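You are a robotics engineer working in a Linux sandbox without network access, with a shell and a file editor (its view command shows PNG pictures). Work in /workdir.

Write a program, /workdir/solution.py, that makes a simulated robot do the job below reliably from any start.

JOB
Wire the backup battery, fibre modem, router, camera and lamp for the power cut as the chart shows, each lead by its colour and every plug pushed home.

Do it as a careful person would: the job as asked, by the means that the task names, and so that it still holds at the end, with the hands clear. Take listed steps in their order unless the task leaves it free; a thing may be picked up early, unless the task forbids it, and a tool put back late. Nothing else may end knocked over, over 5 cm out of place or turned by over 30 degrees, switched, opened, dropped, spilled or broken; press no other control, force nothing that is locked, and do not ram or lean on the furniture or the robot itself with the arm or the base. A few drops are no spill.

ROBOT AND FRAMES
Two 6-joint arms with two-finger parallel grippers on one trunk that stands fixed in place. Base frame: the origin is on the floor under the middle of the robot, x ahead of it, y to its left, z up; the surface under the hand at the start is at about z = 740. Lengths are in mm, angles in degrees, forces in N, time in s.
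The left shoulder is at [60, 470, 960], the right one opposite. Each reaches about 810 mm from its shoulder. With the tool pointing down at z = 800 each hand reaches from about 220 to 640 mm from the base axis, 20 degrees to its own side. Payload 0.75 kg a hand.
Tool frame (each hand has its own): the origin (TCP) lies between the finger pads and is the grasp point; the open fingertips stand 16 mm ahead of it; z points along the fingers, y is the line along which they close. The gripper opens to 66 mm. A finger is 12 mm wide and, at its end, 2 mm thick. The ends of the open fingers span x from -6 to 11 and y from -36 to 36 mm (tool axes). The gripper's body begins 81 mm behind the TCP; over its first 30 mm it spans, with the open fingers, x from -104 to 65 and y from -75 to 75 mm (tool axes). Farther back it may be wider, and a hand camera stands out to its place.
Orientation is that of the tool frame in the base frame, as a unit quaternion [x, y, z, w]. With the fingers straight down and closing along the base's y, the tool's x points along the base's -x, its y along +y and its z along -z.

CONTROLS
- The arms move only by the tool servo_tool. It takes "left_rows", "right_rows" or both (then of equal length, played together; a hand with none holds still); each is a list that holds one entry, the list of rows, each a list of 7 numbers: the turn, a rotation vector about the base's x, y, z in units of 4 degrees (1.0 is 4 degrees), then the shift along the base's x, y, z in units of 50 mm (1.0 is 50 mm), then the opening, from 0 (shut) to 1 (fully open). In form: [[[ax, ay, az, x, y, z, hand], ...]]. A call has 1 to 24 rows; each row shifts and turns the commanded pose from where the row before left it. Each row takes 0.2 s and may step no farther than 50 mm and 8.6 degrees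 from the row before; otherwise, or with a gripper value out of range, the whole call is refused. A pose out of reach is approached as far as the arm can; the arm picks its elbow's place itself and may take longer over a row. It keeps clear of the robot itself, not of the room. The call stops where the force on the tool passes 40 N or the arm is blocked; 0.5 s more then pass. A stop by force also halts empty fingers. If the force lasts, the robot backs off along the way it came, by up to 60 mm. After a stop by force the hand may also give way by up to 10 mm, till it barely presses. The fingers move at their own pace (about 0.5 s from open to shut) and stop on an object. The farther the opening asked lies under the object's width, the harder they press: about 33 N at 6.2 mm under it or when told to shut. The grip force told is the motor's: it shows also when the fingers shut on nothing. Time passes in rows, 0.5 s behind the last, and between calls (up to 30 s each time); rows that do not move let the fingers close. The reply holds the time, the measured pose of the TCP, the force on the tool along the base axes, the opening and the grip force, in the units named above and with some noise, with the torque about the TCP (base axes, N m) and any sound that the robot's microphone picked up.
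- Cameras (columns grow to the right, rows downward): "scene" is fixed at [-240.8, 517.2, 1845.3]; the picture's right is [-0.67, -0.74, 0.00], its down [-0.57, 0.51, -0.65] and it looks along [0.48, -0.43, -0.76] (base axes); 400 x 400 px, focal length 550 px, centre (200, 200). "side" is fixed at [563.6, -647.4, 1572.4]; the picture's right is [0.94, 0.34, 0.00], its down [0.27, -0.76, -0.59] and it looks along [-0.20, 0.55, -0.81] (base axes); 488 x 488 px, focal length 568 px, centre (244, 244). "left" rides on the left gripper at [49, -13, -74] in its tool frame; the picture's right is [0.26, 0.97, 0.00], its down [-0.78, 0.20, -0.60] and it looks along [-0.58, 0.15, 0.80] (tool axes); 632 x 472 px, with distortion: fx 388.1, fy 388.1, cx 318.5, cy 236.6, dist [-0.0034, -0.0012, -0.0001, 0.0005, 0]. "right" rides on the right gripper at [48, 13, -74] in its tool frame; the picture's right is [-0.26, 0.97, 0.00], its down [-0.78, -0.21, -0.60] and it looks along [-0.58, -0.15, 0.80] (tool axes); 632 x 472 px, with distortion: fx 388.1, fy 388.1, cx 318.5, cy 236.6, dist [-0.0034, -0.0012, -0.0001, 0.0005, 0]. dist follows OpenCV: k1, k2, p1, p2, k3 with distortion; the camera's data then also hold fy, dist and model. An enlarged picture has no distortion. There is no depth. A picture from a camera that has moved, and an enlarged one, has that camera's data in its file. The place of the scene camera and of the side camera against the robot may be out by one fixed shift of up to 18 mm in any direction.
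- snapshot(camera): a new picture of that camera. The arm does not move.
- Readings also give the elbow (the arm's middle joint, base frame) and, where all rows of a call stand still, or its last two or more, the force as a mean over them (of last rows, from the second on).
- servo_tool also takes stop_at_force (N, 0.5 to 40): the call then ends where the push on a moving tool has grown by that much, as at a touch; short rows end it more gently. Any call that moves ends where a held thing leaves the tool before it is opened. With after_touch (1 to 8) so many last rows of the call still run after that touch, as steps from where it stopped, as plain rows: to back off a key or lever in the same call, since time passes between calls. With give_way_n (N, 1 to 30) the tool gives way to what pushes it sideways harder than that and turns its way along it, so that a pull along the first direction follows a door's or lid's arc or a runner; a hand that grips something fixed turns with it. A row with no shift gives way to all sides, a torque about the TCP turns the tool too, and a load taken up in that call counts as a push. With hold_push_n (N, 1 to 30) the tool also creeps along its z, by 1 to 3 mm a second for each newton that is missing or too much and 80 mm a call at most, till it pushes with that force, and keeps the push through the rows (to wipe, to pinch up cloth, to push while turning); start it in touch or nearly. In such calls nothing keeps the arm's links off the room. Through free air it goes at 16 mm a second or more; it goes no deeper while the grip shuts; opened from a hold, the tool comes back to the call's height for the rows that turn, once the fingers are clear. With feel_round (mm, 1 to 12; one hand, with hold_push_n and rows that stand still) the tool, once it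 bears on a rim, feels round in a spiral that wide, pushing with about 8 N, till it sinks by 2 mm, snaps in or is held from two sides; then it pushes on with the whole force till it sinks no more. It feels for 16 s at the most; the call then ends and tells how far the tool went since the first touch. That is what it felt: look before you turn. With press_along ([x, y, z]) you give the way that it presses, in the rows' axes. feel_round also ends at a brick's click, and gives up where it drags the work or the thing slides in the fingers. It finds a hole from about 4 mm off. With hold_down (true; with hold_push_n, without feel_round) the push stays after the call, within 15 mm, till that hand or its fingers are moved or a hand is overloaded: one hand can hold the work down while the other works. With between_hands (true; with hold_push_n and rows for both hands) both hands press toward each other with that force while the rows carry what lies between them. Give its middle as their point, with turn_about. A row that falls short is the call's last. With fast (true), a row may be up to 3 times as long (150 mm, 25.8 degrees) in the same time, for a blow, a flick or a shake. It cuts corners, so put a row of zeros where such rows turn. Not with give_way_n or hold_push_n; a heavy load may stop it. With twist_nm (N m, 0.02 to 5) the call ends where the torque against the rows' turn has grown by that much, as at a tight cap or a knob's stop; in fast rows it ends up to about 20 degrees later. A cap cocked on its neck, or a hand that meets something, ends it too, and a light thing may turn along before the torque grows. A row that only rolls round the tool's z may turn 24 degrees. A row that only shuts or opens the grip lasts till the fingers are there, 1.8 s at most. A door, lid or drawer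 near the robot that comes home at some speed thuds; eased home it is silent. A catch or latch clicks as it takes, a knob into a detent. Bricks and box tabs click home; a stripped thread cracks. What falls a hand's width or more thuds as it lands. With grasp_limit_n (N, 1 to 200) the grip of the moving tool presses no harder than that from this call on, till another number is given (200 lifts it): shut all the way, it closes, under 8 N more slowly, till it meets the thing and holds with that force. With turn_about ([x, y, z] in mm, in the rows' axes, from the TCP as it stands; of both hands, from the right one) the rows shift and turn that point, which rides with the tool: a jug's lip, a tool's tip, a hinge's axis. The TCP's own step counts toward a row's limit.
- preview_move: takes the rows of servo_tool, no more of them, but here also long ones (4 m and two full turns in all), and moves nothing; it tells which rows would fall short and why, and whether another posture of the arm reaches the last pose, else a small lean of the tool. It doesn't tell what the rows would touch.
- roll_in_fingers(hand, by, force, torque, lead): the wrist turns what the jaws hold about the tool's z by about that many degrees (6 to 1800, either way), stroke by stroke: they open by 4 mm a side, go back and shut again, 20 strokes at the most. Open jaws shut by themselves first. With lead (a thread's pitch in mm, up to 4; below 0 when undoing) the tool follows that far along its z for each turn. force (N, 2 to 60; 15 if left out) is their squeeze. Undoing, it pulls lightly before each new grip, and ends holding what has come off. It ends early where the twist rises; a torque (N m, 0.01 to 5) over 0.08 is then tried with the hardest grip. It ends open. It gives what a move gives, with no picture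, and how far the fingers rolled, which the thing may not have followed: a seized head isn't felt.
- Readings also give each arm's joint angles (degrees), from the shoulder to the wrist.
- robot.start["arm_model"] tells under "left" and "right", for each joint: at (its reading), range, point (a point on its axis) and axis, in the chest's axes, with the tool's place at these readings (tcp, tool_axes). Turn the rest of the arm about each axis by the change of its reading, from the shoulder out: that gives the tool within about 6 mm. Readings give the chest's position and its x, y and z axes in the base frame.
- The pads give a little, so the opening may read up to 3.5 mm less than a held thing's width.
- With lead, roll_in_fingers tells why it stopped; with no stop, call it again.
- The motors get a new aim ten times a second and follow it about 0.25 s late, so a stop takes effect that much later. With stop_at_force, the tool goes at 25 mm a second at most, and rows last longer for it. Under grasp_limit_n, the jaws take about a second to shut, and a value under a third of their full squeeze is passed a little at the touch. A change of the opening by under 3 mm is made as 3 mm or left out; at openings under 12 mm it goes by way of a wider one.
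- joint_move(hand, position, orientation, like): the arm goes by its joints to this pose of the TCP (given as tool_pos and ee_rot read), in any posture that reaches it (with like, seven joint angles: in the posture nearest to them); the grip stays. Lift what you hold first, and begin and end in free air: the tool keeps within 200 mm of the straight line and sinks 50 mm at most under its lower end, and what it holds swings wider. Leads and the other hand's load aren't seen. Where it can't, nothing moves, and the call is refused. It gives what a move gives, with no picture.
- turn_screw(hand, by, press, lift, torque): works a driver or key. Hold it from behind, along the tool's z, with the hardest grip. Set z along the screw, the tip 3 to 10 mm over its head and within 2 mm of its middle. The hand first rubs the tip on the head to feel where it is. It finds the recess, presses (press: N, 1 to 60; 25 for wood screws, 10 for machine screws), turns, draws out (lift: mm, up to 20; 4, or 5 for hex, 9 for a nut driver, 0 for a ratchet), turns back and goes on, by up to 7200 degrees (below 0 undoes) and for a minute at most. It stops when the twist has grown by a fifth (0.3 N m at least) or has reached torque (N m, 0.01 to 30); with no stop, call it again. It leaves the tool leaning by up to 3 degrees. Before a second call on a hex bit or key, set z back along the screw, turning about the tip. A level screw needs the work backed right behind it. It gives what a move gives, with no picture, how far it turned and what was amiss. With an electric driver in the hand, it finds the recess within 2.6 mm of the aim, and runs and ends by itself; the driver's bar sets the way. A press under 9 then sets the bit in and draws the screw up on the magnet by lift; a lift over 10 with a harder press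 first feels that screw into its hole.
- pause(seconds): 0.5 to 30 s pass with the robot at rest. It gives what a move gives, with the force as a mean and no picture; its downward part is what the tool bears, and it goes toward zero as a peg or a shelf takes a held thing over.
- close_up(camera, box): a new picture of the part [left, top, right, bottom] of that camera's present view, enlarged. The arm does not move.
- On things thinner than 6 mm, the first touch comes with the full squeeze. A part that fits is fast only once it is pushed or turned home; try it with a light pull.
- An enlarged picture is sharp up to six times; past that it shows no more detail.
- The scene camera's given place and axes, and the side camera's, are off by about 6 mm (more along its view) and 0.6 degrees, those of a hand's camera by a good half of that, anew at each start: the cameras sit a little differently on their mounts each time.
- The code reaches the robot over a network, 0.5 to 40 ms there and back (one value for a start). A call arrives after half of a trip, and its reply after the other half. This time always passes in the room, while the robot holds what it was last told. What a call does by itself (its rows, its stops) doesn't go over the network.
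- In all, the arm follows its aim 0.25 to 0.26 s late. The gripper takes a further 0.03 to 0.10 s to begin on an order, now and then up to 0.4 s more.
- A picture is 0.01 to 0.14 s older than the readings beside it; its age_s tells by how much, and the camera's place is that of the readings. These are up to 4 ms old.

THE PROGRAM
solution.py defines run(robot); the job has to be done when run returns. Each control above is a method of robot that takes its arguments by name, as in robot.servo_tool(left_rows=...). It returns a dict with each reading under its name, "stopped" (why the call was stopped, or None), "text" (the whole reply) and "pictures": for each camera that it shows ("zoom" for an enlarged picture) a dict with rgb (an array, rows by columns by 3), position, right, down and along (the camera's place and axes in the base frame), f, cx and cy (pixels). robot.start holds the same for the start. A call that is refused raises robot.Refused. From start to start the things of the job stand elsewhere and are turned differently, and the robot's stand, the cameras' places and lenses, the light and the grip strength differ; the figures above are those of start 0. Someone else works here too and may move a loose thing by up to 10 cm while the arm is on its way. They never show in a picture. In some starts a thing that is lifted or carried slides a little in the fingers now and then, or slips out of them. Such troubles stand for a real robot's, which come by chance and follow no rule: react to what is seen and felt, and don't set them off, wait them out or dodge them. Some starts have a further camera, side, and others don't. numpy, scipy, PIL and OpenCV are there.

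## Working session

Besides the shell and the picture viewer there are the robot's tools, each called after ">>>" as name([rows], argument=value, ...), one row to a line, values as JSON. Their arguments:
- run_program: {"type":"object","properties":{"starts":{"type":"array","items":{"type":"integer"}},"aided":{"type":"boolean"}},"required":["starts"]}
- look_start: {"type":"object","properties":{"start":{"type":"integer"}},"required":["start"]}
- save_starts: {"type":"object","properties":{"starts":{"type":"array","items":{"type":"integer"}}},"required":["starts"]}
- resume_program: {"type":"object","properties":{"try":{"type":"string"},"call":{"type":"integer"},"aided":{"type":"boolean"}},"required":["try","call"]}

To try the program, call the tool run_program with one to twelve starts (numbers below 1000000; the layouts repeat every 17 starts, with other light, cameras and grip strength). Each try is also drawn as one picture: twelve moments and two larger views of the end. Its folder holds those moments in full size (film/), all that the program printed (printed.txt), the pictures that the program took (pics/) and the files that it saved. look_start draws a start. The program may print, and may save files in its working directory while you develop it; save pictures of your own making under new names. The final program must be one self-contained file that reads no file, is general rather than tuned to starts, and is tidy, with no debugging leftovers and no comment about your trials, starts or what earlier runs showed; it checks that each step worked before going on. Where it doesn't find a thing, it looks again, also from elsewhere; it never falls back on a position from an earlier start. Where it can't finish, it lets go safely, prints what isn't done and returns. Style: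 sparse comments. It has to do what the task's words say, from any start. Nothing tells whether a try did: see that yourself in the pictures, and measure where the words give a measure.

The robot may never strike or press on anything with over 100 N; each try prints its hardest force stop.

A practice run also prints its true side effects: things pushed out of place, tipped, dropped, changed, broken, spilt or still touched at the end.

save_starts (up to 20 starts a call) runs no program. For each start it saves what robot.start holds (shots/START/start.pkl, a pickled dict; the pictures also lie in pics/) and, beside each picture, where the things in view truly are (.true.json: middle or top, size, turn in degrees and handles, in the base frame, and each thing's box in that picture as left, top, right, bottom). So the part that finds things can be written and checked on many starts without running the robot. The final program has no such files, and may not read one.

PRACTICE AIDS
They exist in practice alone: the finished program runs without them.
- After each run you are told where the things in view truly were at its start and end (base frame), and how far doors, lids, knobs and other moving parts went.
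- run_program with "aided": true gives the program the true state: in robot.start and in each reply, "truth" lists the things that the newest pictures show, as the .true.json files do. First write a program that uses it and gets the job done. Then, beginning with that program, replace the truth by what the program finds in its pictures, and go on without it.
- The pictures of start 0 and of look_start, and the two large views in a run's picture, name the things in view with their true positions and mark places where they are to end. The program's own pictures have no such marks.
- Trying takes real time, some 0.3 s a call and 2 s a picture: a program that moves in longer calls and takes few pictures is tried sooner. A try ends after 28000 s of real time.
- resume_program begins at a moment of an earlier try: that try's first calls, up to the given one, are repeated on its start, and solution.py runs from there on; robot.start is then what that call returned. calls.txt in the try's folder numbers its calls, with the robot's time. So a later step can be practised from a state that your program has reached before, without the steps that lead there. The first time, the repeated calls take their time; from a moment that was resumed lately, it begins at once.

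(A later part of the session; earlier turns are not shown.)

```bash
cd /workdir && cat src/a_base.py src/b_arm.py
```

```text
"""Wires the backup battery, fibre modem, router, camera and lamp as the chart shows.

Lengths are in mm. Board frame: the origin is on the table under the middle of the
devices' front faces, x leads into the sockets, y runs left along the board, z is up.
"""
import itertools
from collections import Counter, namedtuple

import cv2
import numpy as np
from scipy.optimize import least_squares, minimize
from scipy.spatial.transform import Rotation

UP = np.array([0., 0., 1.])
NOMINAL_TABLE = 740.
SOCKET_HEIGHT = 40.

# y of the middle, width, depth, height, and the grey of the case and of its lettering
Device = namedtuple('Device', 'y width depth height shade ink')
DEVICES = {
    'FIBRE': Device(318, 100, 80, 68, .95, 0),
    'ROUTER': Device(158, 155, 100, 68, .12, 1),
    'BACKUP': Device(-42, 195, 105, 91, .55, 1),
    'CAMERA': Device(-217, 94, 75, 68, .95, 0),
    'LAMP': Device(-335, 70, 70, 68, .75, 0),
}
Socket = namedtuple('Socket', 'device label y kind colour')
SOCKETS = [
    Socket('FIBRE', 'LAN', 23, 'network', 'yellow'),
    Socket('FIBRE', '9V', -23, 'barrel', 'red'),
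    Socket('ROUTER', 'WAN', 46, 'network', 'yellow'),
    Socket('ROUTER', '12V', 0, 'barrel', 'black'),
    Socket('ROUTER', 'LAN', -46, 'network', 'blue'),
    Socket('BACKUP', '9V', 69, 'barrel', 'red'),
    Socket('BACKUP', '12V', 23, 'barrel', 'black'),
    Socket('BACKUP', 'USB A', -23, 'usb-a', 'white'),
    Socket('BACKUP', 'USB B', -69, 'usb-a', 'green'),
    Socket('CAMERA', 'LAN', 23, 'network', 'blue'),
    Socket('CAMERA', '5V', -23, 'usb-c', 'white'),
    Socket('LAMP', '5V', 0, 'usb-c', 'green'),
]
# body and metal tip as length, width, height; the socket's mouth as width, height
Kind = namedtuple('Kind', 'body tip mouth round')
KINDS = {
    'network': Kind((23, 14, 12), (14, 11.7, 8), (12.7, 9), False),
    'barrel': Kind((24, 12, 12), (10, 5.5, 5.5), (6.5, 6.5), True),
    'usb-a': Kind((23, 17, 10), (10, 12, 4.5), (13, 5.5), False),
    'usb-c': Kind((21, 13, 9), (7, 8.3, 2.6), (9.3, 3.6), False),
}
ON_EDGE = ' on edge'
KINDS.update({name + ON_EDGE: kind._replace(body=np.take(kind.body, [0, 2, 1]), tip=np.take(kind.tip, [0, 2, 1]))
              for name, kind in KINDS.items() if not kind.round})
LEAD_LENGTHS = {'yellow': 390, 'red': 522, 'black': 429, 'blue': 558, 'white': 426, 'green': 475}


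def place_of(socket):
    return DEVICES[socket.device].y + socket.y


def mate_of(socket):
    return next(other for other in SOCKETS if other.colour == socket.colour and other != socket)


def ways_to_lie(kind):
    flat = kind.removesuffix(ON_EDGE)
    return [name for name in (flat, flat + ON_EDGE) if name in KINDS]


class Trouble(Exception):
    """A step did not work."""


def turn(vector):
    return Rotation.from_rotvec(vector).as_matrix()


def turn_between(start, end):
    return Rotation.from_matrix(end @ start.T).as_rotvec()


def turn_about(axis, angle):
    x, y, z = axis
    cross = np.array([[0, -z, y], [z, 0, -x], [-y, x, 0]])
    return np.eye(3) + np.sin(angle) * cross + (1 - np.cos(angle)) * cross @ cross


def angle_about(axis, a, b):
    return np.arctan2(np.linalg.det([axis, a, b]), a @ b - (axis @ a) * (axis @ b))


def heading(yaw, pitch=0., roll=0.):
    """Axes whose x points toward yaw, raised by pitch, and rolled about the level line (degrees)."""
    yaw, pitch, roll = np.radians([yaw, pitch, roll])
    return turn_about(UP, yaw) @ turn_about((1, 0, 0), roll) @ turn_about((0, 1, 0), -pitch)


def hand_axes(yaw, pitch, roll=0.):
    """Fingers down, then raised toward yaw by pitch; the camera looks toward yaw."""
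    return heading(yaw, pitch, roll) * [-1, 1, -1]


def unit(vector):
    return np.asarray(vector) / np.linalg.norm(vector)


class Pose:
    def __init__(self, p, R):
        self.p, self.R = np.asarray(p, float), R

    def __matmul__(self, other):
        return Pose(self(other.p), self.R @ other.R)

    def __call__(self, points):
        return np.asarray(points) @ self.R.T + self.p

    def local(self, points):
        return (np.asarray(points) - self.p) @ self.R

    def inverse(self):
        return Pose(-self.p @ self.R, self.R.T)

    def shifted(self, step):
        return Pose(self.p + step, self.R)

    def varied(self, change):
        """Shifted along and turned about its own axes (mm, degrees)."""
        return self @ Pose(change[:3], turn(np.radians(change[3:])))

    def toward(self, other, share):
        return Pose(self.p + share * (other.p - self.p), turn(share * turn_between(self.R, other.R)) @ self.R)

    @property
    def yaw(self):
        return np.degrees(np.arctan2(self.R[1, 0], self.R[0, 0]))


JOINTS = [0, 1, 3, 4, 5, 6]
FRICTION = np.radians([.25, .55, .4, .15, .08, .3])
STIFFNESS = np.array([64., 280, 260, 45, 120, 10])
USUAL_SAG, SAG_SPREAD = np.radians([[0, .6, -.9, 0, 0, 0], [1, 1.8, 3.5, 2.7, 2.5, 3.3]])
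FULL_OPENING = 66.
MOST_LAG = 68.
# how large the errors tend to be: joint offsets, joint flex under weight, the camera's shift and turn, the shoulder's shift
ARM_ERRORS = np.r_[[3.] * 6, [.001, .3, .3, .5, .5, .001], [6.] * 3, [.4] * 3, [1.5] * 3]


class Arm:
    """One arm, commanded in joint space so that offsets, sag and friction can be made up for."""

    def __init__(self, robot, side):
        self.robot, self.side = robot, side
        self.sign = 1 if side == 'left' else -1
        start = robot.start
        model, chest = start['arm_model'][side], np.array(start['chest position'])
        self.zero = np.radians(model['at'])[JOINTS]
        self.limits = np.radians(model['range'])[JOINTS]
        self.points = np.array(model['point'])[JOINTS] + chest
        self.axes = np.array([unit(model['axis'][j]) for j in JOINTS])
        self.tool_zero = Pose(model['tcp'] + chest, Rotation.from_matrix(np.array(model['tool_axes']).T).as_matrix())
        self.heard_snap = self.heard_pop = self.stopped = False
        self.read(start)
        picture = start['pictures'][side]
        axes = Rotation.from_matrix(np.transpose([picture[name] for name in ('right', 'down', 'along')])).as_matrix()
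        self.rated_mount = self.chain(self.q)[0].inverse() @ Pose(picture['position'], axes)
        self.lens, self.picture_size = lens_of(picture), np.array(picture['rgb'].shape[1::-1])
        self.set_errors(np.zeros(len(ARM_ERRORS)))
        self.command, self.sag, self.opening = self.q.copy(), np.zeros(6), min(self.width, FULL_OPENING)
        self.load = np.zeros((0, 3))

    def set_errors(self, errors):
        self.errors, self.offset, self.flex = errors, np.radians(errors[:6]), np.radians(errors[6:12]) / 300
        self.mount, self.shoulder_shift = self.rated_mount.varied(errors[12:18]), errors[18:]

    def chain(self, q):
        """The tool's pose and Jacobian."""
        R, t, axes, points = np.eye(3), np.zeros(3), [], []
        for axis, point, angle in zip(self.axes, self.points, q - self.zero):
            axes.append(R @ axis)
            points.append(R @ point + t)
            R = R @ turn_about(axis, angle)
            t = points[-1] - R @ point
        tool = Pose(t, R) @ self.tool_zero
        return tool, np.vstack([np.cross(axes, tool.p - points).T, np.transpose(axes)])

    def solve(self, pose):
        """Joint readings that put the tool at a pose, with the wrist bent down if it can be; None if out of reach."""
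        a, (shoulder, elbow, wrist) = self.axes, self.points[[1, 2, 4]]
        reach = pose(self.tool_zero.local(wrist)) - shoulder - self.shoulder_shift
        upper, fore, fingers = shoulder - elbow, wrist - elbow, self.tool_zero.R[:, 2]
        cosine = (upper @ upper + fore @ fore - reach @ reach) / (2 * np.linalg.norm(upper) * np.linalg.norm(fore))
        if abs(cosine) > .995:
            return None
        bend, along = angle_about(a[2], upper, fore), a[3] * np.sign(a[3] @ fore)
        t0 = angle_about(a[0], wrist - shoulder, reach)
        t2 = np.sign(bend) * np.arccos(cosine) - bend
        t1 = angle_about(a[1], turn_about(a[2], t2) @ fore - upper, turn_about(a[0], -t0) @ reach)
        rest = (turn_about(a[0], t0) @ turn_about(a[1], t1) @ turn_about(a[2], t2)).T @ pose.R @ self.tool_zero.R.T
        tilt = angle_about(a[4], along, fingers)
        for way in (np.sign(tilt), -np.sign(tilt)):
            t4 = way * np.arccos(np.clip(along @ rest @ fingers, -1, 1)) - tilt
            t3 = angle_about(a[3], turn_about(a[4], t4) @ fingers, rest @ fingers)
            t5 = angle_about(a[5], a[4], (turn_about(a[3], t3) @ turn_about(a[4], t4)).T @ rest @ a[4])
            q = (self.zero + [t0, t1, t2, t3, t4, t5] - self.offset + np.pi) % (2 * np.pi) - np.pi
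            if abs(q[3]) < np.radians(140):
                return q

    def slack(self, pose):
        """How many degrees a pose keeps from the joints' limits and from a straight elbow or wrist."""
        q = self.solve(pose)
        if q is None:
            return -90.
        room = np.degrees(np.minimum(q - self.limits[:, 0], self.limits[:, 1] - q))
        _, _, elbow, twist, wrist, _ = np.degrees(q)
        if wrist < 0:
            return min(room.min() - 2, 166 - elbow, -5 - wrist, wrist + 35, 40 - abs(twist), 3)
        return min(room.min() - 2, 158 - elbow, elbow - 20, wrist - 6, 140 - abs(twist))

    def read(self, reply):
        q = np.radians(reply[self.side + '_joint angles'])[JOINTS]
        tool, jacobian = self.chain(q)
        told = Rotation.from_quat(reply[self.side + '_ee_rot']).as_matrix()
        weight = np.repeat([1 / .08, 1 / .0007], 3)
        miss = np.r_[reply[self.side + '_tool_pos'] - tool.p, turn_between(tool.R, told)] * weight
        self.q = q + np.linalg.lstsq(np.vstack([jacobian * weight[:, None], np.eye(6) / .001]), np.r_[miss, np.zeros(6)])[0]
        sounds = reply.get('text', '').partition('heard:')[2]
        self.force, self.width = np.array(reply[self.side + '_wrist_force']), reply[self.side + '_gripper_width']
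        self.heard_snap |= 'snap' in sounds
        self.heard_pop |= 'pop' in sounds

    def tool(self, q=None, levers=None):
        """Where the tool truly is at these joint readings."""
        q = self.q if q is None else q
        levers = self.chain(q)[1][2] if levers is None else levers
        return self.chain(q + self.offset + self.flex * levers)[0].shifted(self.shoulder_shift)

    def joints_for(self, pose):
        q = self.solve(pose)
        if q is None:
            raise Trouble('a pose is out of reach')
        tool, jacobian = self.tool(q), self.chain(q + self.offset)[1]
        return q + np.linalg.lstsq(jacobian, np.r_[pose.p - tool.p, turn_between(tool.R, pose.R)], rcond=1e-5)[0]

    def between(self, start, end, step):
        """Joint angles after start up to end, in steps that fit a row."""
        a, b = self.chain(start)[0], self.chain(end)[0]
        count = int(1 + max(np.linalg.norm(b.p - a.p) / step, np.degrees(np.abs(end - start).sum()) / 16,
                            np.degrees(np.linalg.norm(turn_between(a.R, b.R))) / 6.5))
        return [start + (end - start) * k / count for k in range(1, count + 1)]

    def route(self, poses, step=35., q=None):
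        """A joint path along straight lines through the poses; awkward stretches are bridged by the joints."""
        path = [self.q if q is None else q]
        start = self.tool(path[0])
        for pose in poses:
            count = int(1 + max(np.linalg.norm(pose.p - start.p) / step, np.linalg.norm(turn_between(start.R, pose.R)) / .11))
            stops = [start.toward(pose, k / count) for k in range(1, count)]
            stops, last = [self.joints_for(stop) for stop in stops if self.slack(stop) > 0], self.joints_for(pose)
            for stop in [stop for stop in stops if np.sign(path[-1][4]) == np.sign(stop[4]) == np.sign(last[4])] + [last]:
                path += self.between(path[-1], stop, step * 1.2)
            start = pose
        return path

    def send(self, commands):
        """Plays joint commands as rows; raises Trouble if the arm was held up."""
        commands = [q for a, b in zip([self.command] + commands, commands) for q in self.between(a, b, 45)]
        for first in range(0, len(commands), 24):
            batch = commands[first:first + 24]
            poses = [self.chain(q)[0] for q in [self.command] + batch]
            rows = np.array([[*np.degrees(turn_between(a.R, b.R)) / 4, *(b.p - a.p) / 50, self.opening / FULL_OPENING]
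                             for a, b in zip(poses, poses[1:])])
            reply = self.robot.servo_tool(**{self.side + '_rows': [rows.round(9).tolist()]})
            self.read(reply)
            self.command = batch[-1]
            note(self, reply)  #D
            if reply['stopped'] or 'out of reach' in reply['text']:
                self.sag = USUAL_SAG + np.clip(self.sag - USUAL_SAG, -SAG_SPREAD / 3, SAG_SPREAD / 3)
                self.command, self.stopped = self.q + self.sag, True
                raise Trouble(f'the {self.side} arm was held up: {reply["stopped"] or "out of reach"}')

    def move(self, *poses, step=35.):
        self.follow(self.route(poses, step))

    def follow(self, path):
        """Leads each joint by its friction the way it turns, and learns how far it sags."""
        lead, commands = self.command - self.q - self.sag, []
        for before, q in zip(path, path[1:]):
            way = np.sign(q - before) * (np.abs(q - before) > FRICTION * .05)
            lead = np.where(way, way * FRICTION, lead)
            commands.append(q + self.sag + lead)
        if len(commands) == 1:
            commands.insert(0, (self.command + commands[0]) / 2)
        self.send(commands + commands[-1:])
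        moved = (self.q - path[0]) * np.sign(lead) > np.radians([.05, .05, .05, .15, .15, .2])
        self.sag = np.where(moved | (np.abs(self.q - path[0]) > .02), self.command - self.q - lead, self.sag)

    def resync(self):
        """A stop leaves the command only roughly known; in free air a move by the joints sets it exactly."""
        if self.stopped:
            q = self.q  #D
            self.command = self.q + USUAL_SAG
            pose, like = self.chain(self.command)[0], np.insert(np.degrees(self.command), 2, 0)
            self.read(self.robot.joint_move(hand=self.side, position=pose.p.tolist(), like=like.tolist(),
                                            orientation=Rotation.from_matrix(pose.R).as_quat().tolist()))
            print('   resync', np.degrees(self.sag), np.degrees(self.command - self.q), np.degrees(self.q - q))  #D
            self.sag, self.stopped = self.command - self.q, False

    def nudge(self, step):
        """Shifts the command without turning it; the arm follows turns only in coarse steps."""
        goal, q = self.chain(self.command)[0].shifted(step), self.command
        for _ in range(4):
            tool, jacobian = self.chain(q)
            q = q + np.linalg.solve(jacobian, np.r_[goal.p - tool.p, turn_between(tool.R, goal.R)])
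        self.send([q, q])

    def glide(self, point, target, direction, distances):
        """Steers a point on the tool along a line, stopping at these distances from a target. Returns how far off the line it ends."""
        for distance in distances:
            error = target - self.tool()(point)
            ahead = error @ direction
            self.nudge(direction * np.clip(ahead - distance, .3, 2.2 + .6 * max(distance, 0)) + .7 * (error - ahead * direction))
        return np.linalg.norm(np.cross(target - self.tool()(point), direction))

    def bend(self, point, direction, force, capped=True):
        """How far to command the joints beyond their place to press along a direction through a point on the tool.
        What the soft first joint cannot give is made up by a slight side load."""
        tool, jacobian = self.chain(self.q + self.offset)
        levers = jacobian[:3].T + np.cross(jacobian[3:].T, tool.R @ point)
        straight, sideways = (levers @ way / 1000 / STIFFNESS for way in (direction * force, np.cross(UP, direction)))
        most = MOST_LAG / max(np.linalg.norm(levers[0]), 610) if capped else np.inf
        return straight - sideways * (straight[0] - np.clip(straight[0], -most, most)) / sideways[0]

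    def grip(self, opening):
        self.opening = min(opening, FULL_OPENING)
        self.send([self.command] * 3)

    def look(self):
        return View(self, self.robot.snapshot(camera=self.side)['pictures'][self.side])

    def zoom(self, points):
        """An enlarged picture that holds the points."""
        size = self.picture_size
        pixels = project(self.lens, (self.tool() @ self.mount).local(points))
        share = np.clip((np.ptp(pixels, axis=0) / size).max(), 1 / 6, 1)
        corner = np.clip((pixels.min(0) + pixels.max(0) - share * size) / 2, 0, (1 - share) * size)
        box = np.r_[corner, corner + share * size].round(1).tolist()
        return View(self, self.robot.close_up(camera=self.side, box=box)['pictures']['zoom'])

    def aim(self, target, distance, axes, row=0.):
        """The tool pose from which the camera sees the target; row is its angle above the picture's middle."""
        ray = self.mount.R @ unit([0, np.tan(np.radians(row)), 1])
        return Pose(target - axes @ (self.mount.p + ray * distance), axes)


FINGER_OUTLINE = np.array([(-1.3, 0, 15.6), (8.4, 0, 15.6), (-1.3, 1.4, 15.6), (8.4, 1.4, 15.6), (-27, 6.5, -58), (-27, 20, -58),
                           (23, 2.5, -58), (23, 34.5, -58), (0, 30, -72)])
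Lens = namedtuple('Lens', 'focal centre dist')


def lens_of(picture):
    return Lens(np.array([picture['f'], picture.get('fy', picture['f'])]),
                np.array([picture['cx'], picture['cy']]) - .5, np.array(picture.get('dist', np.zeros(5))))


def project(lens, points):
    k1, k2, p1, p2, k3 = lens.dist
    depth = np.maximum(points[..., 2], 1)
    x, y = points[..., 0] / depth, points[..., 1] / depth
    r2 = np.minimum(x * x + y * y, 3)
    gain = 1 + r2 * (k1 + r2 * (k2 + r2 * k3))
    bent = np.stack([x * gain + 2 * p1 * x * y + p2 * (r2 + 2 * x * x), y * gain + 2 * p2 * x * y + p1 * (r2 + 2 * y * y)], -1)
    return bent * lens.focal + lens.centre


def like_wood(rgb):
    red, green, blue = np.moveaxis(rgb + 8., -1, 0)
    return (red > 1.3 * green) & (red < 2.3 * green) & (green > 1.25 * blue)


class View:
    """A hand camera's picture with the joint readings that it was taken at."""

    def __init__(self, arm, picture):
        self.arm, self.q, self.rgb = arm, arm.q.copy(), np.ascontiguousarray(picture['rgb'])
        self.lens, self.width, self.levers = lens_of(picture), arm.width, arm.chain(self.q)[1][2]
        self.grey = cv2.cvtColor(self.rgb, cv2.COLOR_RGB2GRAY).astype(np.float32)
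        self.wood = np.median(np.r_[self.rgb[like_wood(self.rgb), 0], 80.])
        self.call = getattr(arm.robot, 'calls', 0)  #D
        self.update()

    def update(self):
        self.tool = self.arm.tool(self.q, self.levers)
        self.camera = self.tool @ self.arm.mount

    def pixels(self, points):
        return project(self.lens, self.camera.local(points))

    def sample(self, image, points, outside=0):
        where = self.pixels(points).astype(np.float32)
        return cv2.remap(image, where, None, cv2.INTER_LINEAR, borderValue=outside)

    def scale(self, point, direction):
        """Pixels per mm along a direction."""
        return np.linalg.norm(self.pixels(point + direction) - self.pixels(point))

    def finger_mask(self, margin, sides=(1, -1)):
        """The pixels that the fingers cover, with a margin in mm; side 1 is the finger next to the camera."""
        mask = np.zeros(self.grey.shape, np.uint8)
        for side in sides:
            finger = (FINGER_OUTLINE[:, None] + corners((-margin, margin) * 3) + [0, self.width / 2, 0]).reshape(-1, 3)
            pixels = project(self.lens._replace(dist=np.zeros(5)), self.arm.mount.local(finger * [1, -side * self.arm.sign, 1]))
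            cv2.fillConvexPoly(mask, cv2.convexHull(pixels.round().astype(np.int32)), 1)
        return mask
```

```bash
cd /workdir && cat src/c_board.py src/d_space.py src/e_table.py
```

```text
LABEL_WIDTHS = {'LAN': 32.5, 'WAN': 37, '9V': 19, '12V': 28.5, '5V': 19, 'USB A': 36.5, 'USB B': 36.5}


def face_grid(face, left, right, top, bottom, scale):
    """Points on an upright plane, as the pixels of a picture seen from the front."""
    y, z = np.meshgrid(np.arange(left, right - 1e-6, -1 / scale), np.arange(top, bottom - 1e-6, -1 / scale))
    return face(np.stack([0 * y, y, z], -1))


def draw_socket(socket, scale, half_width, top, bottom):
    """What a socket and its label look like from the front."""
    device, kind, fine = DEVICES[socket.device], KINDS[socket.kind], 4
    grid = face_grid(Pose(np.zeros(3), np.eye(3)), half_width + 1, -half_width - 1, top + 1, bottom - 1, scale * fine)
    y, z = grid[..., 1], grid[..., 2]
    width, height = kind.mouth
    edge = np.hypot(y, z) - width / 2 if kind.round else np.maximum(abs(y) - width / 2, abs(z) - height / 2)
    image = np.select([edge < 0, edge < .8], [0, .9], device.shade)
    text = np.zeros((120, 500), np.uint8)
    cv2.putText(text, socket.label, (20, 100), cv2.FONT_HERSHEY_SIMPLEX, 3, 1, 12)
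    left, upper, columns, rows = cv2.boundingRect(text)
    column = left + columns * (.5 - y / LABEL_WIDTHS[socket.label])
    row = upper + rows * (.5 - (z - 17.5) / (8.8 if 'USB' in socket.label else 11.5))
    image[cv2.remap(text, column.astype(np.float32), row.astype(np.float32), cv2.INTER_NEAREST) > 0] = device.ink
    border = int(scale * fine)
    return cv2.GaussianBlur(image.astype(np.float32), (0, 0), fine * .4)[border:-border:fine, border:-border:fine]


def best_match(image, template):
    """The best correlation and its (column, row) to a fraction of a pixel."""
    scores = cv2.matchTemplate(image, template, cv2.TM_CCOEFF_NORMED)
    _, best, _, (column, row) = cv2.minMaxLoc(scores)
    if not (0 < column < scores.shape[1] - 1 and 0 < row < scores.shape[0] - 1):
        return 0., np.zeros(2)
    lines = scores[row, column - 1:column + 2], scores[row - 1:row + 2, column]
    return best, np.array([column, row]) + [(a - c) / (2 * min(a + c - 2 * b, -1e-9)) for a, b, c in lines]


def match_socket(view, socket, face, margin, likeness=.8):
    """Where a socket that is expected at the origin of face appears on that plane, or None."""
    width, height = KINDS[socket.kind].mouth
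    blur = [.7 / max(view.scale(face.p, face.R[:, k]), .01) for k in (1, 2)]
    if max(blur) > 1.6:
        return None
    with_label, mouth_alone = (20, 26, -8), (round(width / 2) + 3, round(height / 2) + 3, -round(height / 2) - 3)
    for box, reach, needed in [(with_label, margin, .62)] * (margin > 3) + [(mouth_alone, min(margin, 3), likeness)]:
        half, top, bottom = box
        template = cv2.GaussianBlur(draw_socket(socket, 4, *box), (0, 0), 4 * blur[0], sigmaY=4 * blur[1])
        image = view.sample(view.grey, face_grid(face, half + reach, -half - reach, top + reach, bottom - reach, 4))
        score, place = best_match(image, template)
        if score < needed:
            return None
        face = face.shifted(face.R @ [0, *(reach - place / 4)])
    return face.p


def search_devices(view):
    """Tries distances and slants for the router's and the battery's faces. Returns score, name and pose."""
    templates = {name: cv2.GaussianBlur(np.hstack([draw_socket(socket, 1, 23, 26, -8)[:, :-1] for socket in SOCKETS
                                                   if socket.device == name]), (0, 0), .8) for name in ('ROUTER', 'BACKUP')}
    best, eye = (0, None, None), view.camera.p
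    grain = np.random.default_rng(0).normal(0, 2, (121, 601)).astype(np.float32)
    for distance, yaw, roll in itertools.product(130 * 1.06 ** np.arange(20), (-9, -4.5, 0, 4.5, 9), (-8, -4, 0, 4, 8)):
        face = Pose([eye[0] + distance, eye[1], NOMINAL_TABLE + SOCKET_HEIGHT], heading(yaw, 0, roll))
        image = view.sample(view.grey, face_grid(face, 300, -300, 70, -50, 1)) + grain
        for name, template in templates.items():
            score, (column, row) = best_match(image, template)
            if score > best[0]:
                best = score, name, Pose(face([0, 300 - column - template.shape[1] / 2, 70 - row - 26]), face.R)
    return best


class Board:
    """The board's pose, found together with the errors of the arms from many sightings of its sockets."""

    def __init__(self, arms):
        self.arms, self.sightings, self.filled = arms, [], set()
        self.pose, self.state = None, np.zeros(5 + len(DEVICES))

    def set_state(self, state):
        """x, y, z, yaw and roll of the board, then each device's shift along it."""
        self.state = state
        self.pose = Pose(state[:3], heading(state[3], 0, state[4]))

    def mouth(self, socket):
        y = place_of(socket) + self.state[5 + list(DEVICES).index(socket.device)]
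        return Pose(self.pose([0, y, SOCKET_HEIGHT]), self.pose.R)

    def find(self, view):
        """Searches a picture for the router or the backup battery, with no knowledge of where they are."""
        score, name, face = search_devices(view)
        print('find', view.arm.side, name, score, face and face.p, face and face.yaw)  #D
        if score < .5:
            return False
        places = {socket: match_socket(view, socket, face.shifted(face.R[:, 1] * socket.y), 6, .68)
                  for socket in SOCKETS if socket.device == name}
        found = [(view, socket, view.pixels(place)) for socket, place in places.items() if place is not None]
        if len(found) < 3:
            return False
        if self.pose is None:
            self.set_state(np.r_[face([0, -DEVICES[name].y, -SOCKET_HEIGHT]), face.yaw, np.zeros(1 + len(DEVICES))])
        self.sightings += found
        self.adjust()
        return True

    def observe(self, view, margin, sockets=SOCKETS):
        """Adds the sockets that a picture shows near where they are expected. Returns their number."""
        known = {socket for seen, socket, _ in self.sightings if seen is view}
        count = len(known)
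        for socket in sockets:
            mouth = self.mouth(socket)
            inside = view.sample(np.ones_like(view.grey), mouth.p[None, None])[0, 0] > .9
            place = match_socket(view, socket, mouth, margin) if inside and socket not in known else None
            if place is not None:
                self.sightings.append((view, socket, view.pixels(place)))
                count += 1
        return count

    def adjust(self):
        views = list({id(view): view for view, _, _ in self.sightings}.values())
        groups = [[(SOCKETS.index(socket), pixel) for seen, socket, pixel in self.sightings if seen is view] for view in views]
        groups = [(np.array([index for index, _ in group]), np.array([pixel for _, pixel in group])) for group in groups]
        count = len(ARM_ERRORS)
        spread = np.r_[ARM_ERRORS, ARM_ERRORS, [1e4, 1e4, 3, 1e4, .15], [1.] * len(DEVICES)]
        usual = np.zeros(len(spread))
        usual[2 * count + 2] = NOMINAL_TABLE

        def apply(x):
            for k, arm in enumerate(self.arms):
                arm.set_errors(x[count * k:count * (k + 1)])
            self.set_state(x[2 * count:])
            for view in views:
                view.update()

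        def misses(x):
            apply(x)
            mouths = np.array([self.mouth(socket).p for socket in SOCKETS])
            errors = np.vstack([(view.pixels(mouths[index]) - pixels) * view.arm.lens.focal / view.lens.focal / .5
                                for view, (index, pixels) in zip(views, groups)])
            softened = errors / (1 + (errors ** 2).sum(1, keepdims=True) / 9) ** .25
            return np.r_[softened.ravel(), (x - usual) / spread]

        fit = least_squares(misses, np.concatenate([arm.errors for arm in self.arms] + [self.state]), method='lm', xtol=1e-4, ftol=1e-3)
        apply(fit.x)
        self.fit = fit  #D


def device_boxes():
    boxes = [(0, device.depth, device.y - device.width / 2, device.y + device.width / 2, 0, device.height)
             for device in DEVICES.values()]
    router, camera, lamp = (DEVICES[name].y for name in ('ROUTER', 'CAMERA', 'LAMP'))
    return boxes + [(0, 115, -383, 383, 0, 26), (80, 100, router - 75, router + 75, 0, 130),
                    (16, 74, camera - 21, camera + 21, 0, 124), (17, 65, lamp - 23, lamp + 23, 145, 185),
                    (45, 65, lamp - 6, lamp + 6, 0, 160)]


# the devices, the chart behind them and the neighbouring work place, as x, y and z ranges in the board frame
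FIXED_BOXES = device_boxes() + [(120, 400, -300, 400, 0, 330), (-300, 400, -900, -490, 0, 260)]
ROBOT_BODY = (-400, 168, -700, 700, 0, 905)


def corners(box):
    return np.array(list(itertools.product(box[0:2], box[2:4], box[4:6])), float)


def wire_frame(vertices):
    """Points along the edges and across the faces of a body with eight corners."""
    steps = np.array([s for s in itertools.product(*[np.linspace(0, 1, 6)] * 3) if 0 in s or 1 in s])
    weights = np.array([np.prod(np.where(corner, steps, 1 - steps), 1) for corner in itertools.product((0, 1), repeat=3)])
    return weights.T @ np.asarray(vertices, float)


HAND_BODY = np.vstack([
    wire_frame(corners((-24, 24, -77, 77, -96, -69))), wire_frame(corners((38, 64, -25, 25, -93, -68))),
    wire_frame(corners((-38, 24, -26, 26, -225, -96))),
    wire_frame([(x, y, z) for (x, z) in ((-106, -98), (-116, -119), (-45, -117), (-70, -138)) for y in (-26, 26)])])
FINGER = np.vstack([wire_frame([(x, y, z) for z, xs, ys in pair for x in xs for y in ys]) for pair in (
    ((16, (-4, 6), (0, 2.5)), (-42, (-31, 33), (3, 24))), ((-42, (-31, 33), (3, 24)), (-69, (-22, 22), (4, 26))))])


def hand_points(opening):
    finger = FINGER + [0, opening / 2, 0]
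    return np.vstack([HAND_BODY, finger, finger * [1, -1, 1]])


def distance_to_boxes(points, boxes):
    boxes = np.asarray(boxes, float)
    roughly = np.maximum(boxes[:, 0::2] - points.max(0), points.min(0) - boxes[:, 1::2]).max(1)
    if roughly.min() > 40:
        return 40
    boxes = boxes[roughly <= 40]
    gaps = np.maximum(boxes[:, 0::2] - points[:, None], points[:, None] - boxes[:, 1::2])
    return min(40, (np.linalg.norm(np.maximum(gaps, 0), axis=2) + np.minimum(gaps.max(2), 0)).min())


def clearance(board, tool, opening, load=np.zeros((0, 3)), own=None):
    """How far a hand keeps from the devices, the plugs in all sockets but its own, and the robot's body."""
    boxes, points = list(FIXED_BOXES), tool(np.vstack([hand_points(opening), load]))
    for socket in board.filled - {own}:
        y = place_of(socket)
        boxes.append((-38, 0, y - 9, y + 9, SOCKET_HEIGHT - 7, SOCKET_HEIGHT + 6))
    return min(distance_to_boxes(board.pose.local(points), boxes), distance_to_boxes(points, [ROBOT_BODY]))


COLOURS = list(LEAD_LENGTHS)
UNSEEN, SHADED, BARE = -3, -2, -1
ROUNDING = 1.5
WOOD_TINT = np.float32([1, .58, .32])
HELD_SPREAD = np.array([1.2, .4, .7, 2, 3, 1.5])
LYING_SPREAD = np.array([3, 3, 1.5, 3, 3, 8])
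SEATED_SPREAD = np.array([6, .8, .5, 1, 2, 3])
ZONE = (-278, -3, -500, 410)


def disc(radius):
    return cv2.getStructuringElement(cv2.MORPH_ELLIPSE, (2 * radius + 1,) * 2)


def zone_grid(height):
    x, y = np.meshgrid(np.arange(ZONE[0], ZONE[1]), np.arange(ZONE[2], ZONE[3]), indexing='ij')
    return np.stack([x, y, np.full(x.shape, height)], -1).astype(float)


def colourfulness(rgb, colour, wood):
    """Above zero where a pixel is more like a lead of that colour than like wood of that brightness."""
    red, green, blue = np.moveaxis(np.log(rgb + 8.), -1, 0)
    light = red - np.log(wood + 8.)
    if colour == 'black':
        return np.minimum(-light - .6, np.minimum(.5 + red - green, .5 + red - blue))
    if colour == 'white':
        return np.minimum(np.minimum(blue - red + .5, light - .1), np.minimum(.2 + red - green, .25 + red - blue))
    if colour == 'yellow':
        return np.minimum(np.minimum(green - blue - .65, .29 - abs(red - green)), light + .1)
    if colour == 'red':
        return np.minimum(red - green - 1, light + .4)
    return np.minimum(blue - red - .35, blue - green) if colour == 'blue' else np.minimum(green - red - .2, green - blue)


def label_table(view, board, most_slant=1.5):
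    """A picture as a map of the table at 1 mm a cell: the index of a lead's colour, BARE or UNSEEN."""
    grid = board.pose(zone_grid(5))
    rgb = view.sample(view.rgb, grid).astype(np.float32)
    free = 1 - view.finger_mask(1.5)
    for socket in board.filled:
        around = board.mouth(socket)(corners((-34, 0, -11, 11, -8, 8)))
        if view.camera.local(around)[:, 2].min() > 20:
            cv2.fillConvexPoly(free, cv2.convexHull(view.pixels(around).round().astype(np.int32)), 0)
    free[:2] = free[-2:] = free[:, :2] = free[:, -2:] = 0
    ray = grid - view.camera.p
    seen = (view.sample(free, grid) > 0) & (np.linalg.norm(ray, axis=-1) < most_slant * -ray[..., 2])
    seen &= grid[..., 0] > ROBOT_BODY[1] + 15
    red = rgb[..., 0] + 8
    wooden, wood = (seen & like_wood(rgb)).astype(np.float32), np.full(red.shape, view.wood + 8, np.float32)
    for size in (30, 9):
        wooden *= red > .6 * wood
        wood = (cv2.GaussianBlur(red * wooden, (0, 0), size) + wood * .02) / (cv2.GaussianBlur(wooden, (0, 0), size) + .02)
    scores = np.array([colourfulness(rgb, colour, wood - 8) for colour in COLOURS])
    labels = np.where(seen, np.where(scores.max(0) > 0, scores.argmax(0), BARE), UNSEEN).astype(np.int8)
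    contrast, black = np.linalg.norm(rgb - wood[..., None] * WOOD_TINT, axis=-1), labels == COLOURS.index('black')
    for index in range(len(COLOURS)):
        own = labels == index
        labels[own & (contrast < .5 * cv2.dilate(contrast * own, disc(2)))] = BARE
    beside = cv2.dilate(((labels >= 0) & ~black).astype(np.uint8), disc(4)) > 0
    neutral = cv2.erode((black & (red < 1.8 * (rgb[..., 2] + 8))).astype(np.uint8), np.ones((2, 2)))
    labels[black & beside & (cv2.dilate(neutral, disc(1)) == 0)] = SHADED
    return labels


def plug_template(kind, yaw, radius):
    """Weights for a plug seen from above, about the middle of its body: positive on it, negative around it."""
    length, width, _ = KINDS[kind].body
    x, y = np.mgrid[-radius:radius + 1, -radius:radius + 1]
    along, across = np.moveaxis(np.stack([x, y], -1) @ heading(yaw)[:2, :2], -1, 0)
    behind = -along - length / 2
    body = (abs(along) < length / 2) & (abs(across) < width / 2 + .5)
    tail = (behind >= 0) & (behind < 16) & (abs(across) < np.where(behind < 10, 3, 2))
    around = (abs(across) < width / 2 + 7) & (along < length / 2 + 14) & (behind < 12) & ~body & ~tail
    around &= (along < 0) | (abs(across) > KINDS[kind].tip[1] / 2 + 1) | (along > length / 2 + KINDS[kind].tip[0] + 1)
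    ahead = (along > length / 2 + 2) & (along < length / 2 + 16) & (abs(across) < 3)
    flanks = body & (abs(across) > 3)
    return (.75 * flanks / flanks.sum() + .25 * tail / tail.sum() - around / around.sum() - .1 * ahead / ahead.sum()).astype(np.float32)


Plug = namedtuple('Plug', 'score colour kind pose')


def find_plugs(labels, colour, board, radius=30):
    """The plugs of one colour on a map, best first, as poses of their body's front face."""
    own = labels == COLOURS.index(colour)
    doubtful = (labels == UNSEEN) | (labels >= 0) | ((labels == SHADED) & (colour == 'black'))
    evidence = np.pad(np.where(own, 1, .3 * doubtful).astype(np.float32), radius + 8, constant_values=.3)
    thick = cv2.morphologyEx(own.astype(np.uint8), cv2.MORPH_OPEN, disc(3))
    fullness = cv2.blur(thick.astype(np.float32), (13, 13))
    kinds, found = {socket.kind for socket in SOCKETS if socket.colour == colour}, []
    templates = {(kind, yaw): plug_template(kind, yaw, radius) for kind in kinds for yaw in range(-180, 180, 6)}
    for _ in range(12):
        row, column = np.unravel_index(fullness.argmax(), fullness.shape)
        if fullness[row, column] < .4:
            break
        cv2.circle(fullness, (int(column), int(row)), 14, 0, -1)
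        patch = evidence[row:row + 2 * radius + 17, column:column + 2 * radius + 17]
        matches = {key: cv2.minMaxLoc(cv2.matchTemplate(patch, template, cv2.TM_CCORR)) for key, template in templates.items()}
        (kind, yaw), (_, score, _, (right, down)) = max(matches.items(), key=lambda match: match[1][1])
        length, _, height = KINDS[kind].body
        middle = Pose([row + down - 8 + ZONE[0], column + right - 8 + ZONE[2], height / 2], heading(yaw))
        found.append(Plug(score, colour, kind, board.pose @ middle.shifted(middle.R[:, 0] * length / 2)))
    found.sort(key=lambda plug: -plug.score)
    return [plug for k, plug in enumerate(found) if plug.score > .5 and all(apart(plug, other) for other in found[:k])]


def apart(one, other):
    offset = other.pose.local(one.pose([-11, 0, 0])) + [11, 0, 0]
    return abs(offset[0]) > 19 or abs(offset[1]) > 10


def plug_parts(kind):
    """The vertices of a plug's body and of its boot; x points along the plug from the body's front face."""
    (length, width, height), rounding = KINDS[kind].body, ROUNDING
    angles = np.linspace(0, 2 * np.pi, 32, endpoint=False) + .01
    ring = np.c_[0 * angles, np.cos(angles), np.sin(angles)]
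    core = ring * (width / 2 - rounding) if KINDS[kind].round else np.sign(ring) * [0, width / 2 - rounding, height / 2 - rounding]
    body = [core + rounding * np.cos(slope) * ring + [end + way * rounding * (np.sin(slope) - 1), 0, 0]
            for end, way in ((0, 1), (-length, -1)) for slope in np.radians([0, 30, 60, 90])]
    return np.vstack(body), np.vstack([ring * 3.5 - [length, 0, 0], ring * 2.5 - [length + 10, 0, 0]])


def outline(view, pose, kind):
    """Points on a plug's visible outline, in its own frame, and the outward directions there in the picture."""
    parts = plug_parts(kind)
    pixels = [view.pixels(pose(part)).astype(np.float32) for part in parts]
    scale, points, normals = view.lens.focal[0] / view.camera.local(pose.p)[2], [], []
    for k, part in enumerate(parts):
        order = cv2.convexHull(pixels[k], returnPoints=False)[:, 0]
        order = np.r_[order, order[0]]
        steps = np.diff(pixels[k][order], axis=0)
        way = np.r_[0, np.cumsum(np.linalg.norm(steps, axis=1))]
        stops = np.arange(0, way[-1], .7 * scale)
        places = np.transpose([np.interp(stops, way, coordinate) for coordinate in part[order].T])
        tangents = steps[np.searchsorted(way, stops, 'right') - 1]
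        other = cv2.convexHull(pixels[1 - k])
        free = np.array([cv2.pointPolygonTest(other, tuple(pixel), True) < -.8 * scale for pixel in view.pixels(pose(places))])
        free &= places[:, 0] > -KINDS[kind].body[0] - 9
        points.append(places[free])
        normals.append(tangents[free, ::-1] * [1, -1])
    normals = np.vstack(normals)
    return np.vstack(points), normals / np.linalg.norm(normals, axis=1, keepdims=True), scale


def find_edges(view, pose, colour, kind, reach):
    """Looks across a plug's outline, up to reach mm, for the place where its colour ends."""
    points, normals, scale = outline(view, pose, kind)
    pixels, step = view.pixels(pose(points)), max(.08, .4 / scale)
    side = int(max(.5, 2 / scale) / step)
    offsets = np.arange(-int(reach / step) - side, int(reach / step) + side + 1) * step
    lines = (pixels[:, None] + normals[:, None] * offsets[:, None] * scale).astype(np.float32)
    hidden = cv2.remap(view.finger_mask(.3, (1, -1) if colour == 'black' else (1,)), lines, None, cv2.INTER_NEAREST, borderValue=1)
    profiles = cv2.remap(cv2.GaussianBlur(view.rgb.astype(np.float32), (0, 0), max(.7, .12 * scale)), lines, None, cv2.INTER_LINEAR)
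    likeness = np.tanh(colourfulness(profiles, colour, view.wood) / .25)
    slope = np.linalg.norm(np.gradient(np.sqrt(profiles + 8), axis=1), axis=2)
    drop = likeness[:, :-2 * side] - likeness[:, 2 * side:]
    drop[likeness[:, :-2 * side] < -.3] = 0
    merit = np.clip(drop, 0, .8) * slope[:, side:-side] * (1 - .5 * (offsets[side:-side] / reach) ** 2)
    rows, best = np.arange(len(points)), merit.argmax(1) + side
    visible = hidden[:, len(offsets) // 2] == 0
    found = visible & (drop[rows, best - side] > .35) & (hidden[rows, best] == 0)
    before, peak, after = (slope[rows, best + k] for k in (-1, 0, 1))
    shift = offsets[best] + step * np.clip((before - after) / (2 * np.minimum(before + after - 2 * peak, -1e-6)), -1, 1)
    return points[found], normals[found] / scale, (pixels + normals * shift[:, None] * scale)[found], visible.sum()


def fit_plug(views, plug, spread, reaches=(4, 2.5, 1.5, .8), first_change=np.zeros(6)):
    """Fits a plug's outline in the pictures. Spread tells how well it is known beforehand (mm and degrees about its
    middle); the new score is the share of its outline that is seen in place."""
    middle, change = Pose([-KINDS[plug.kind].body[0] / 2, 0, 0], np.eye(3)), np.zeros(6)

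    def moved(change):
        return plug.pose @ middle.varied(first_change + change) @ middle.inverse()

    def gaps(change):
        pose = moved(change)
        return [((view.pixels(pose(points)) - places) * normals).sum(1) for view, (points, normals, places, _) in zip(views, edges)]

    def misses(change):
        errors = np.concatenate(gaps(change)) / (.2 * reach)
        return np.r_[.5 * errors / np.sqrt(1 + errors ** 2), change / spread]

    for reach in reaches:
        edges = [find_edges(view, moved(change), plug.colour, plug.kind, reach) for view in views]
        change = least_squares(misses, change, x_scale=spread, xtol=1e-3, ftol=1e-4).x
    score = min((abs(gap) < .45).sum() / max(edge[3], 20) for gap, edge in zip(gaps(change), edges))
    show_fit(views, plug._replace(score=score, pose=moved(change)), first_change + change, edges)  #D
    return plug._replace(score=score, pose=moved(change))


def fit_held(view, plug):
    """Fits a plug between the fingers, where it may sit askew or have slid."""
    best = plug._replace(score=-1)
    for shift, pitch in ((0, 0), (3, 0), (-3, 0), (0, 10), (0, -10)):
        if best.score < .9:
            other = fit_plug([view], best, HELD_SPREAD, (3, 2, 1.2, .8), np.array([shift, 0, 0, 0, pitch, 0]))
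            best = other if other.score > best.score + .06 else best
    return best
```

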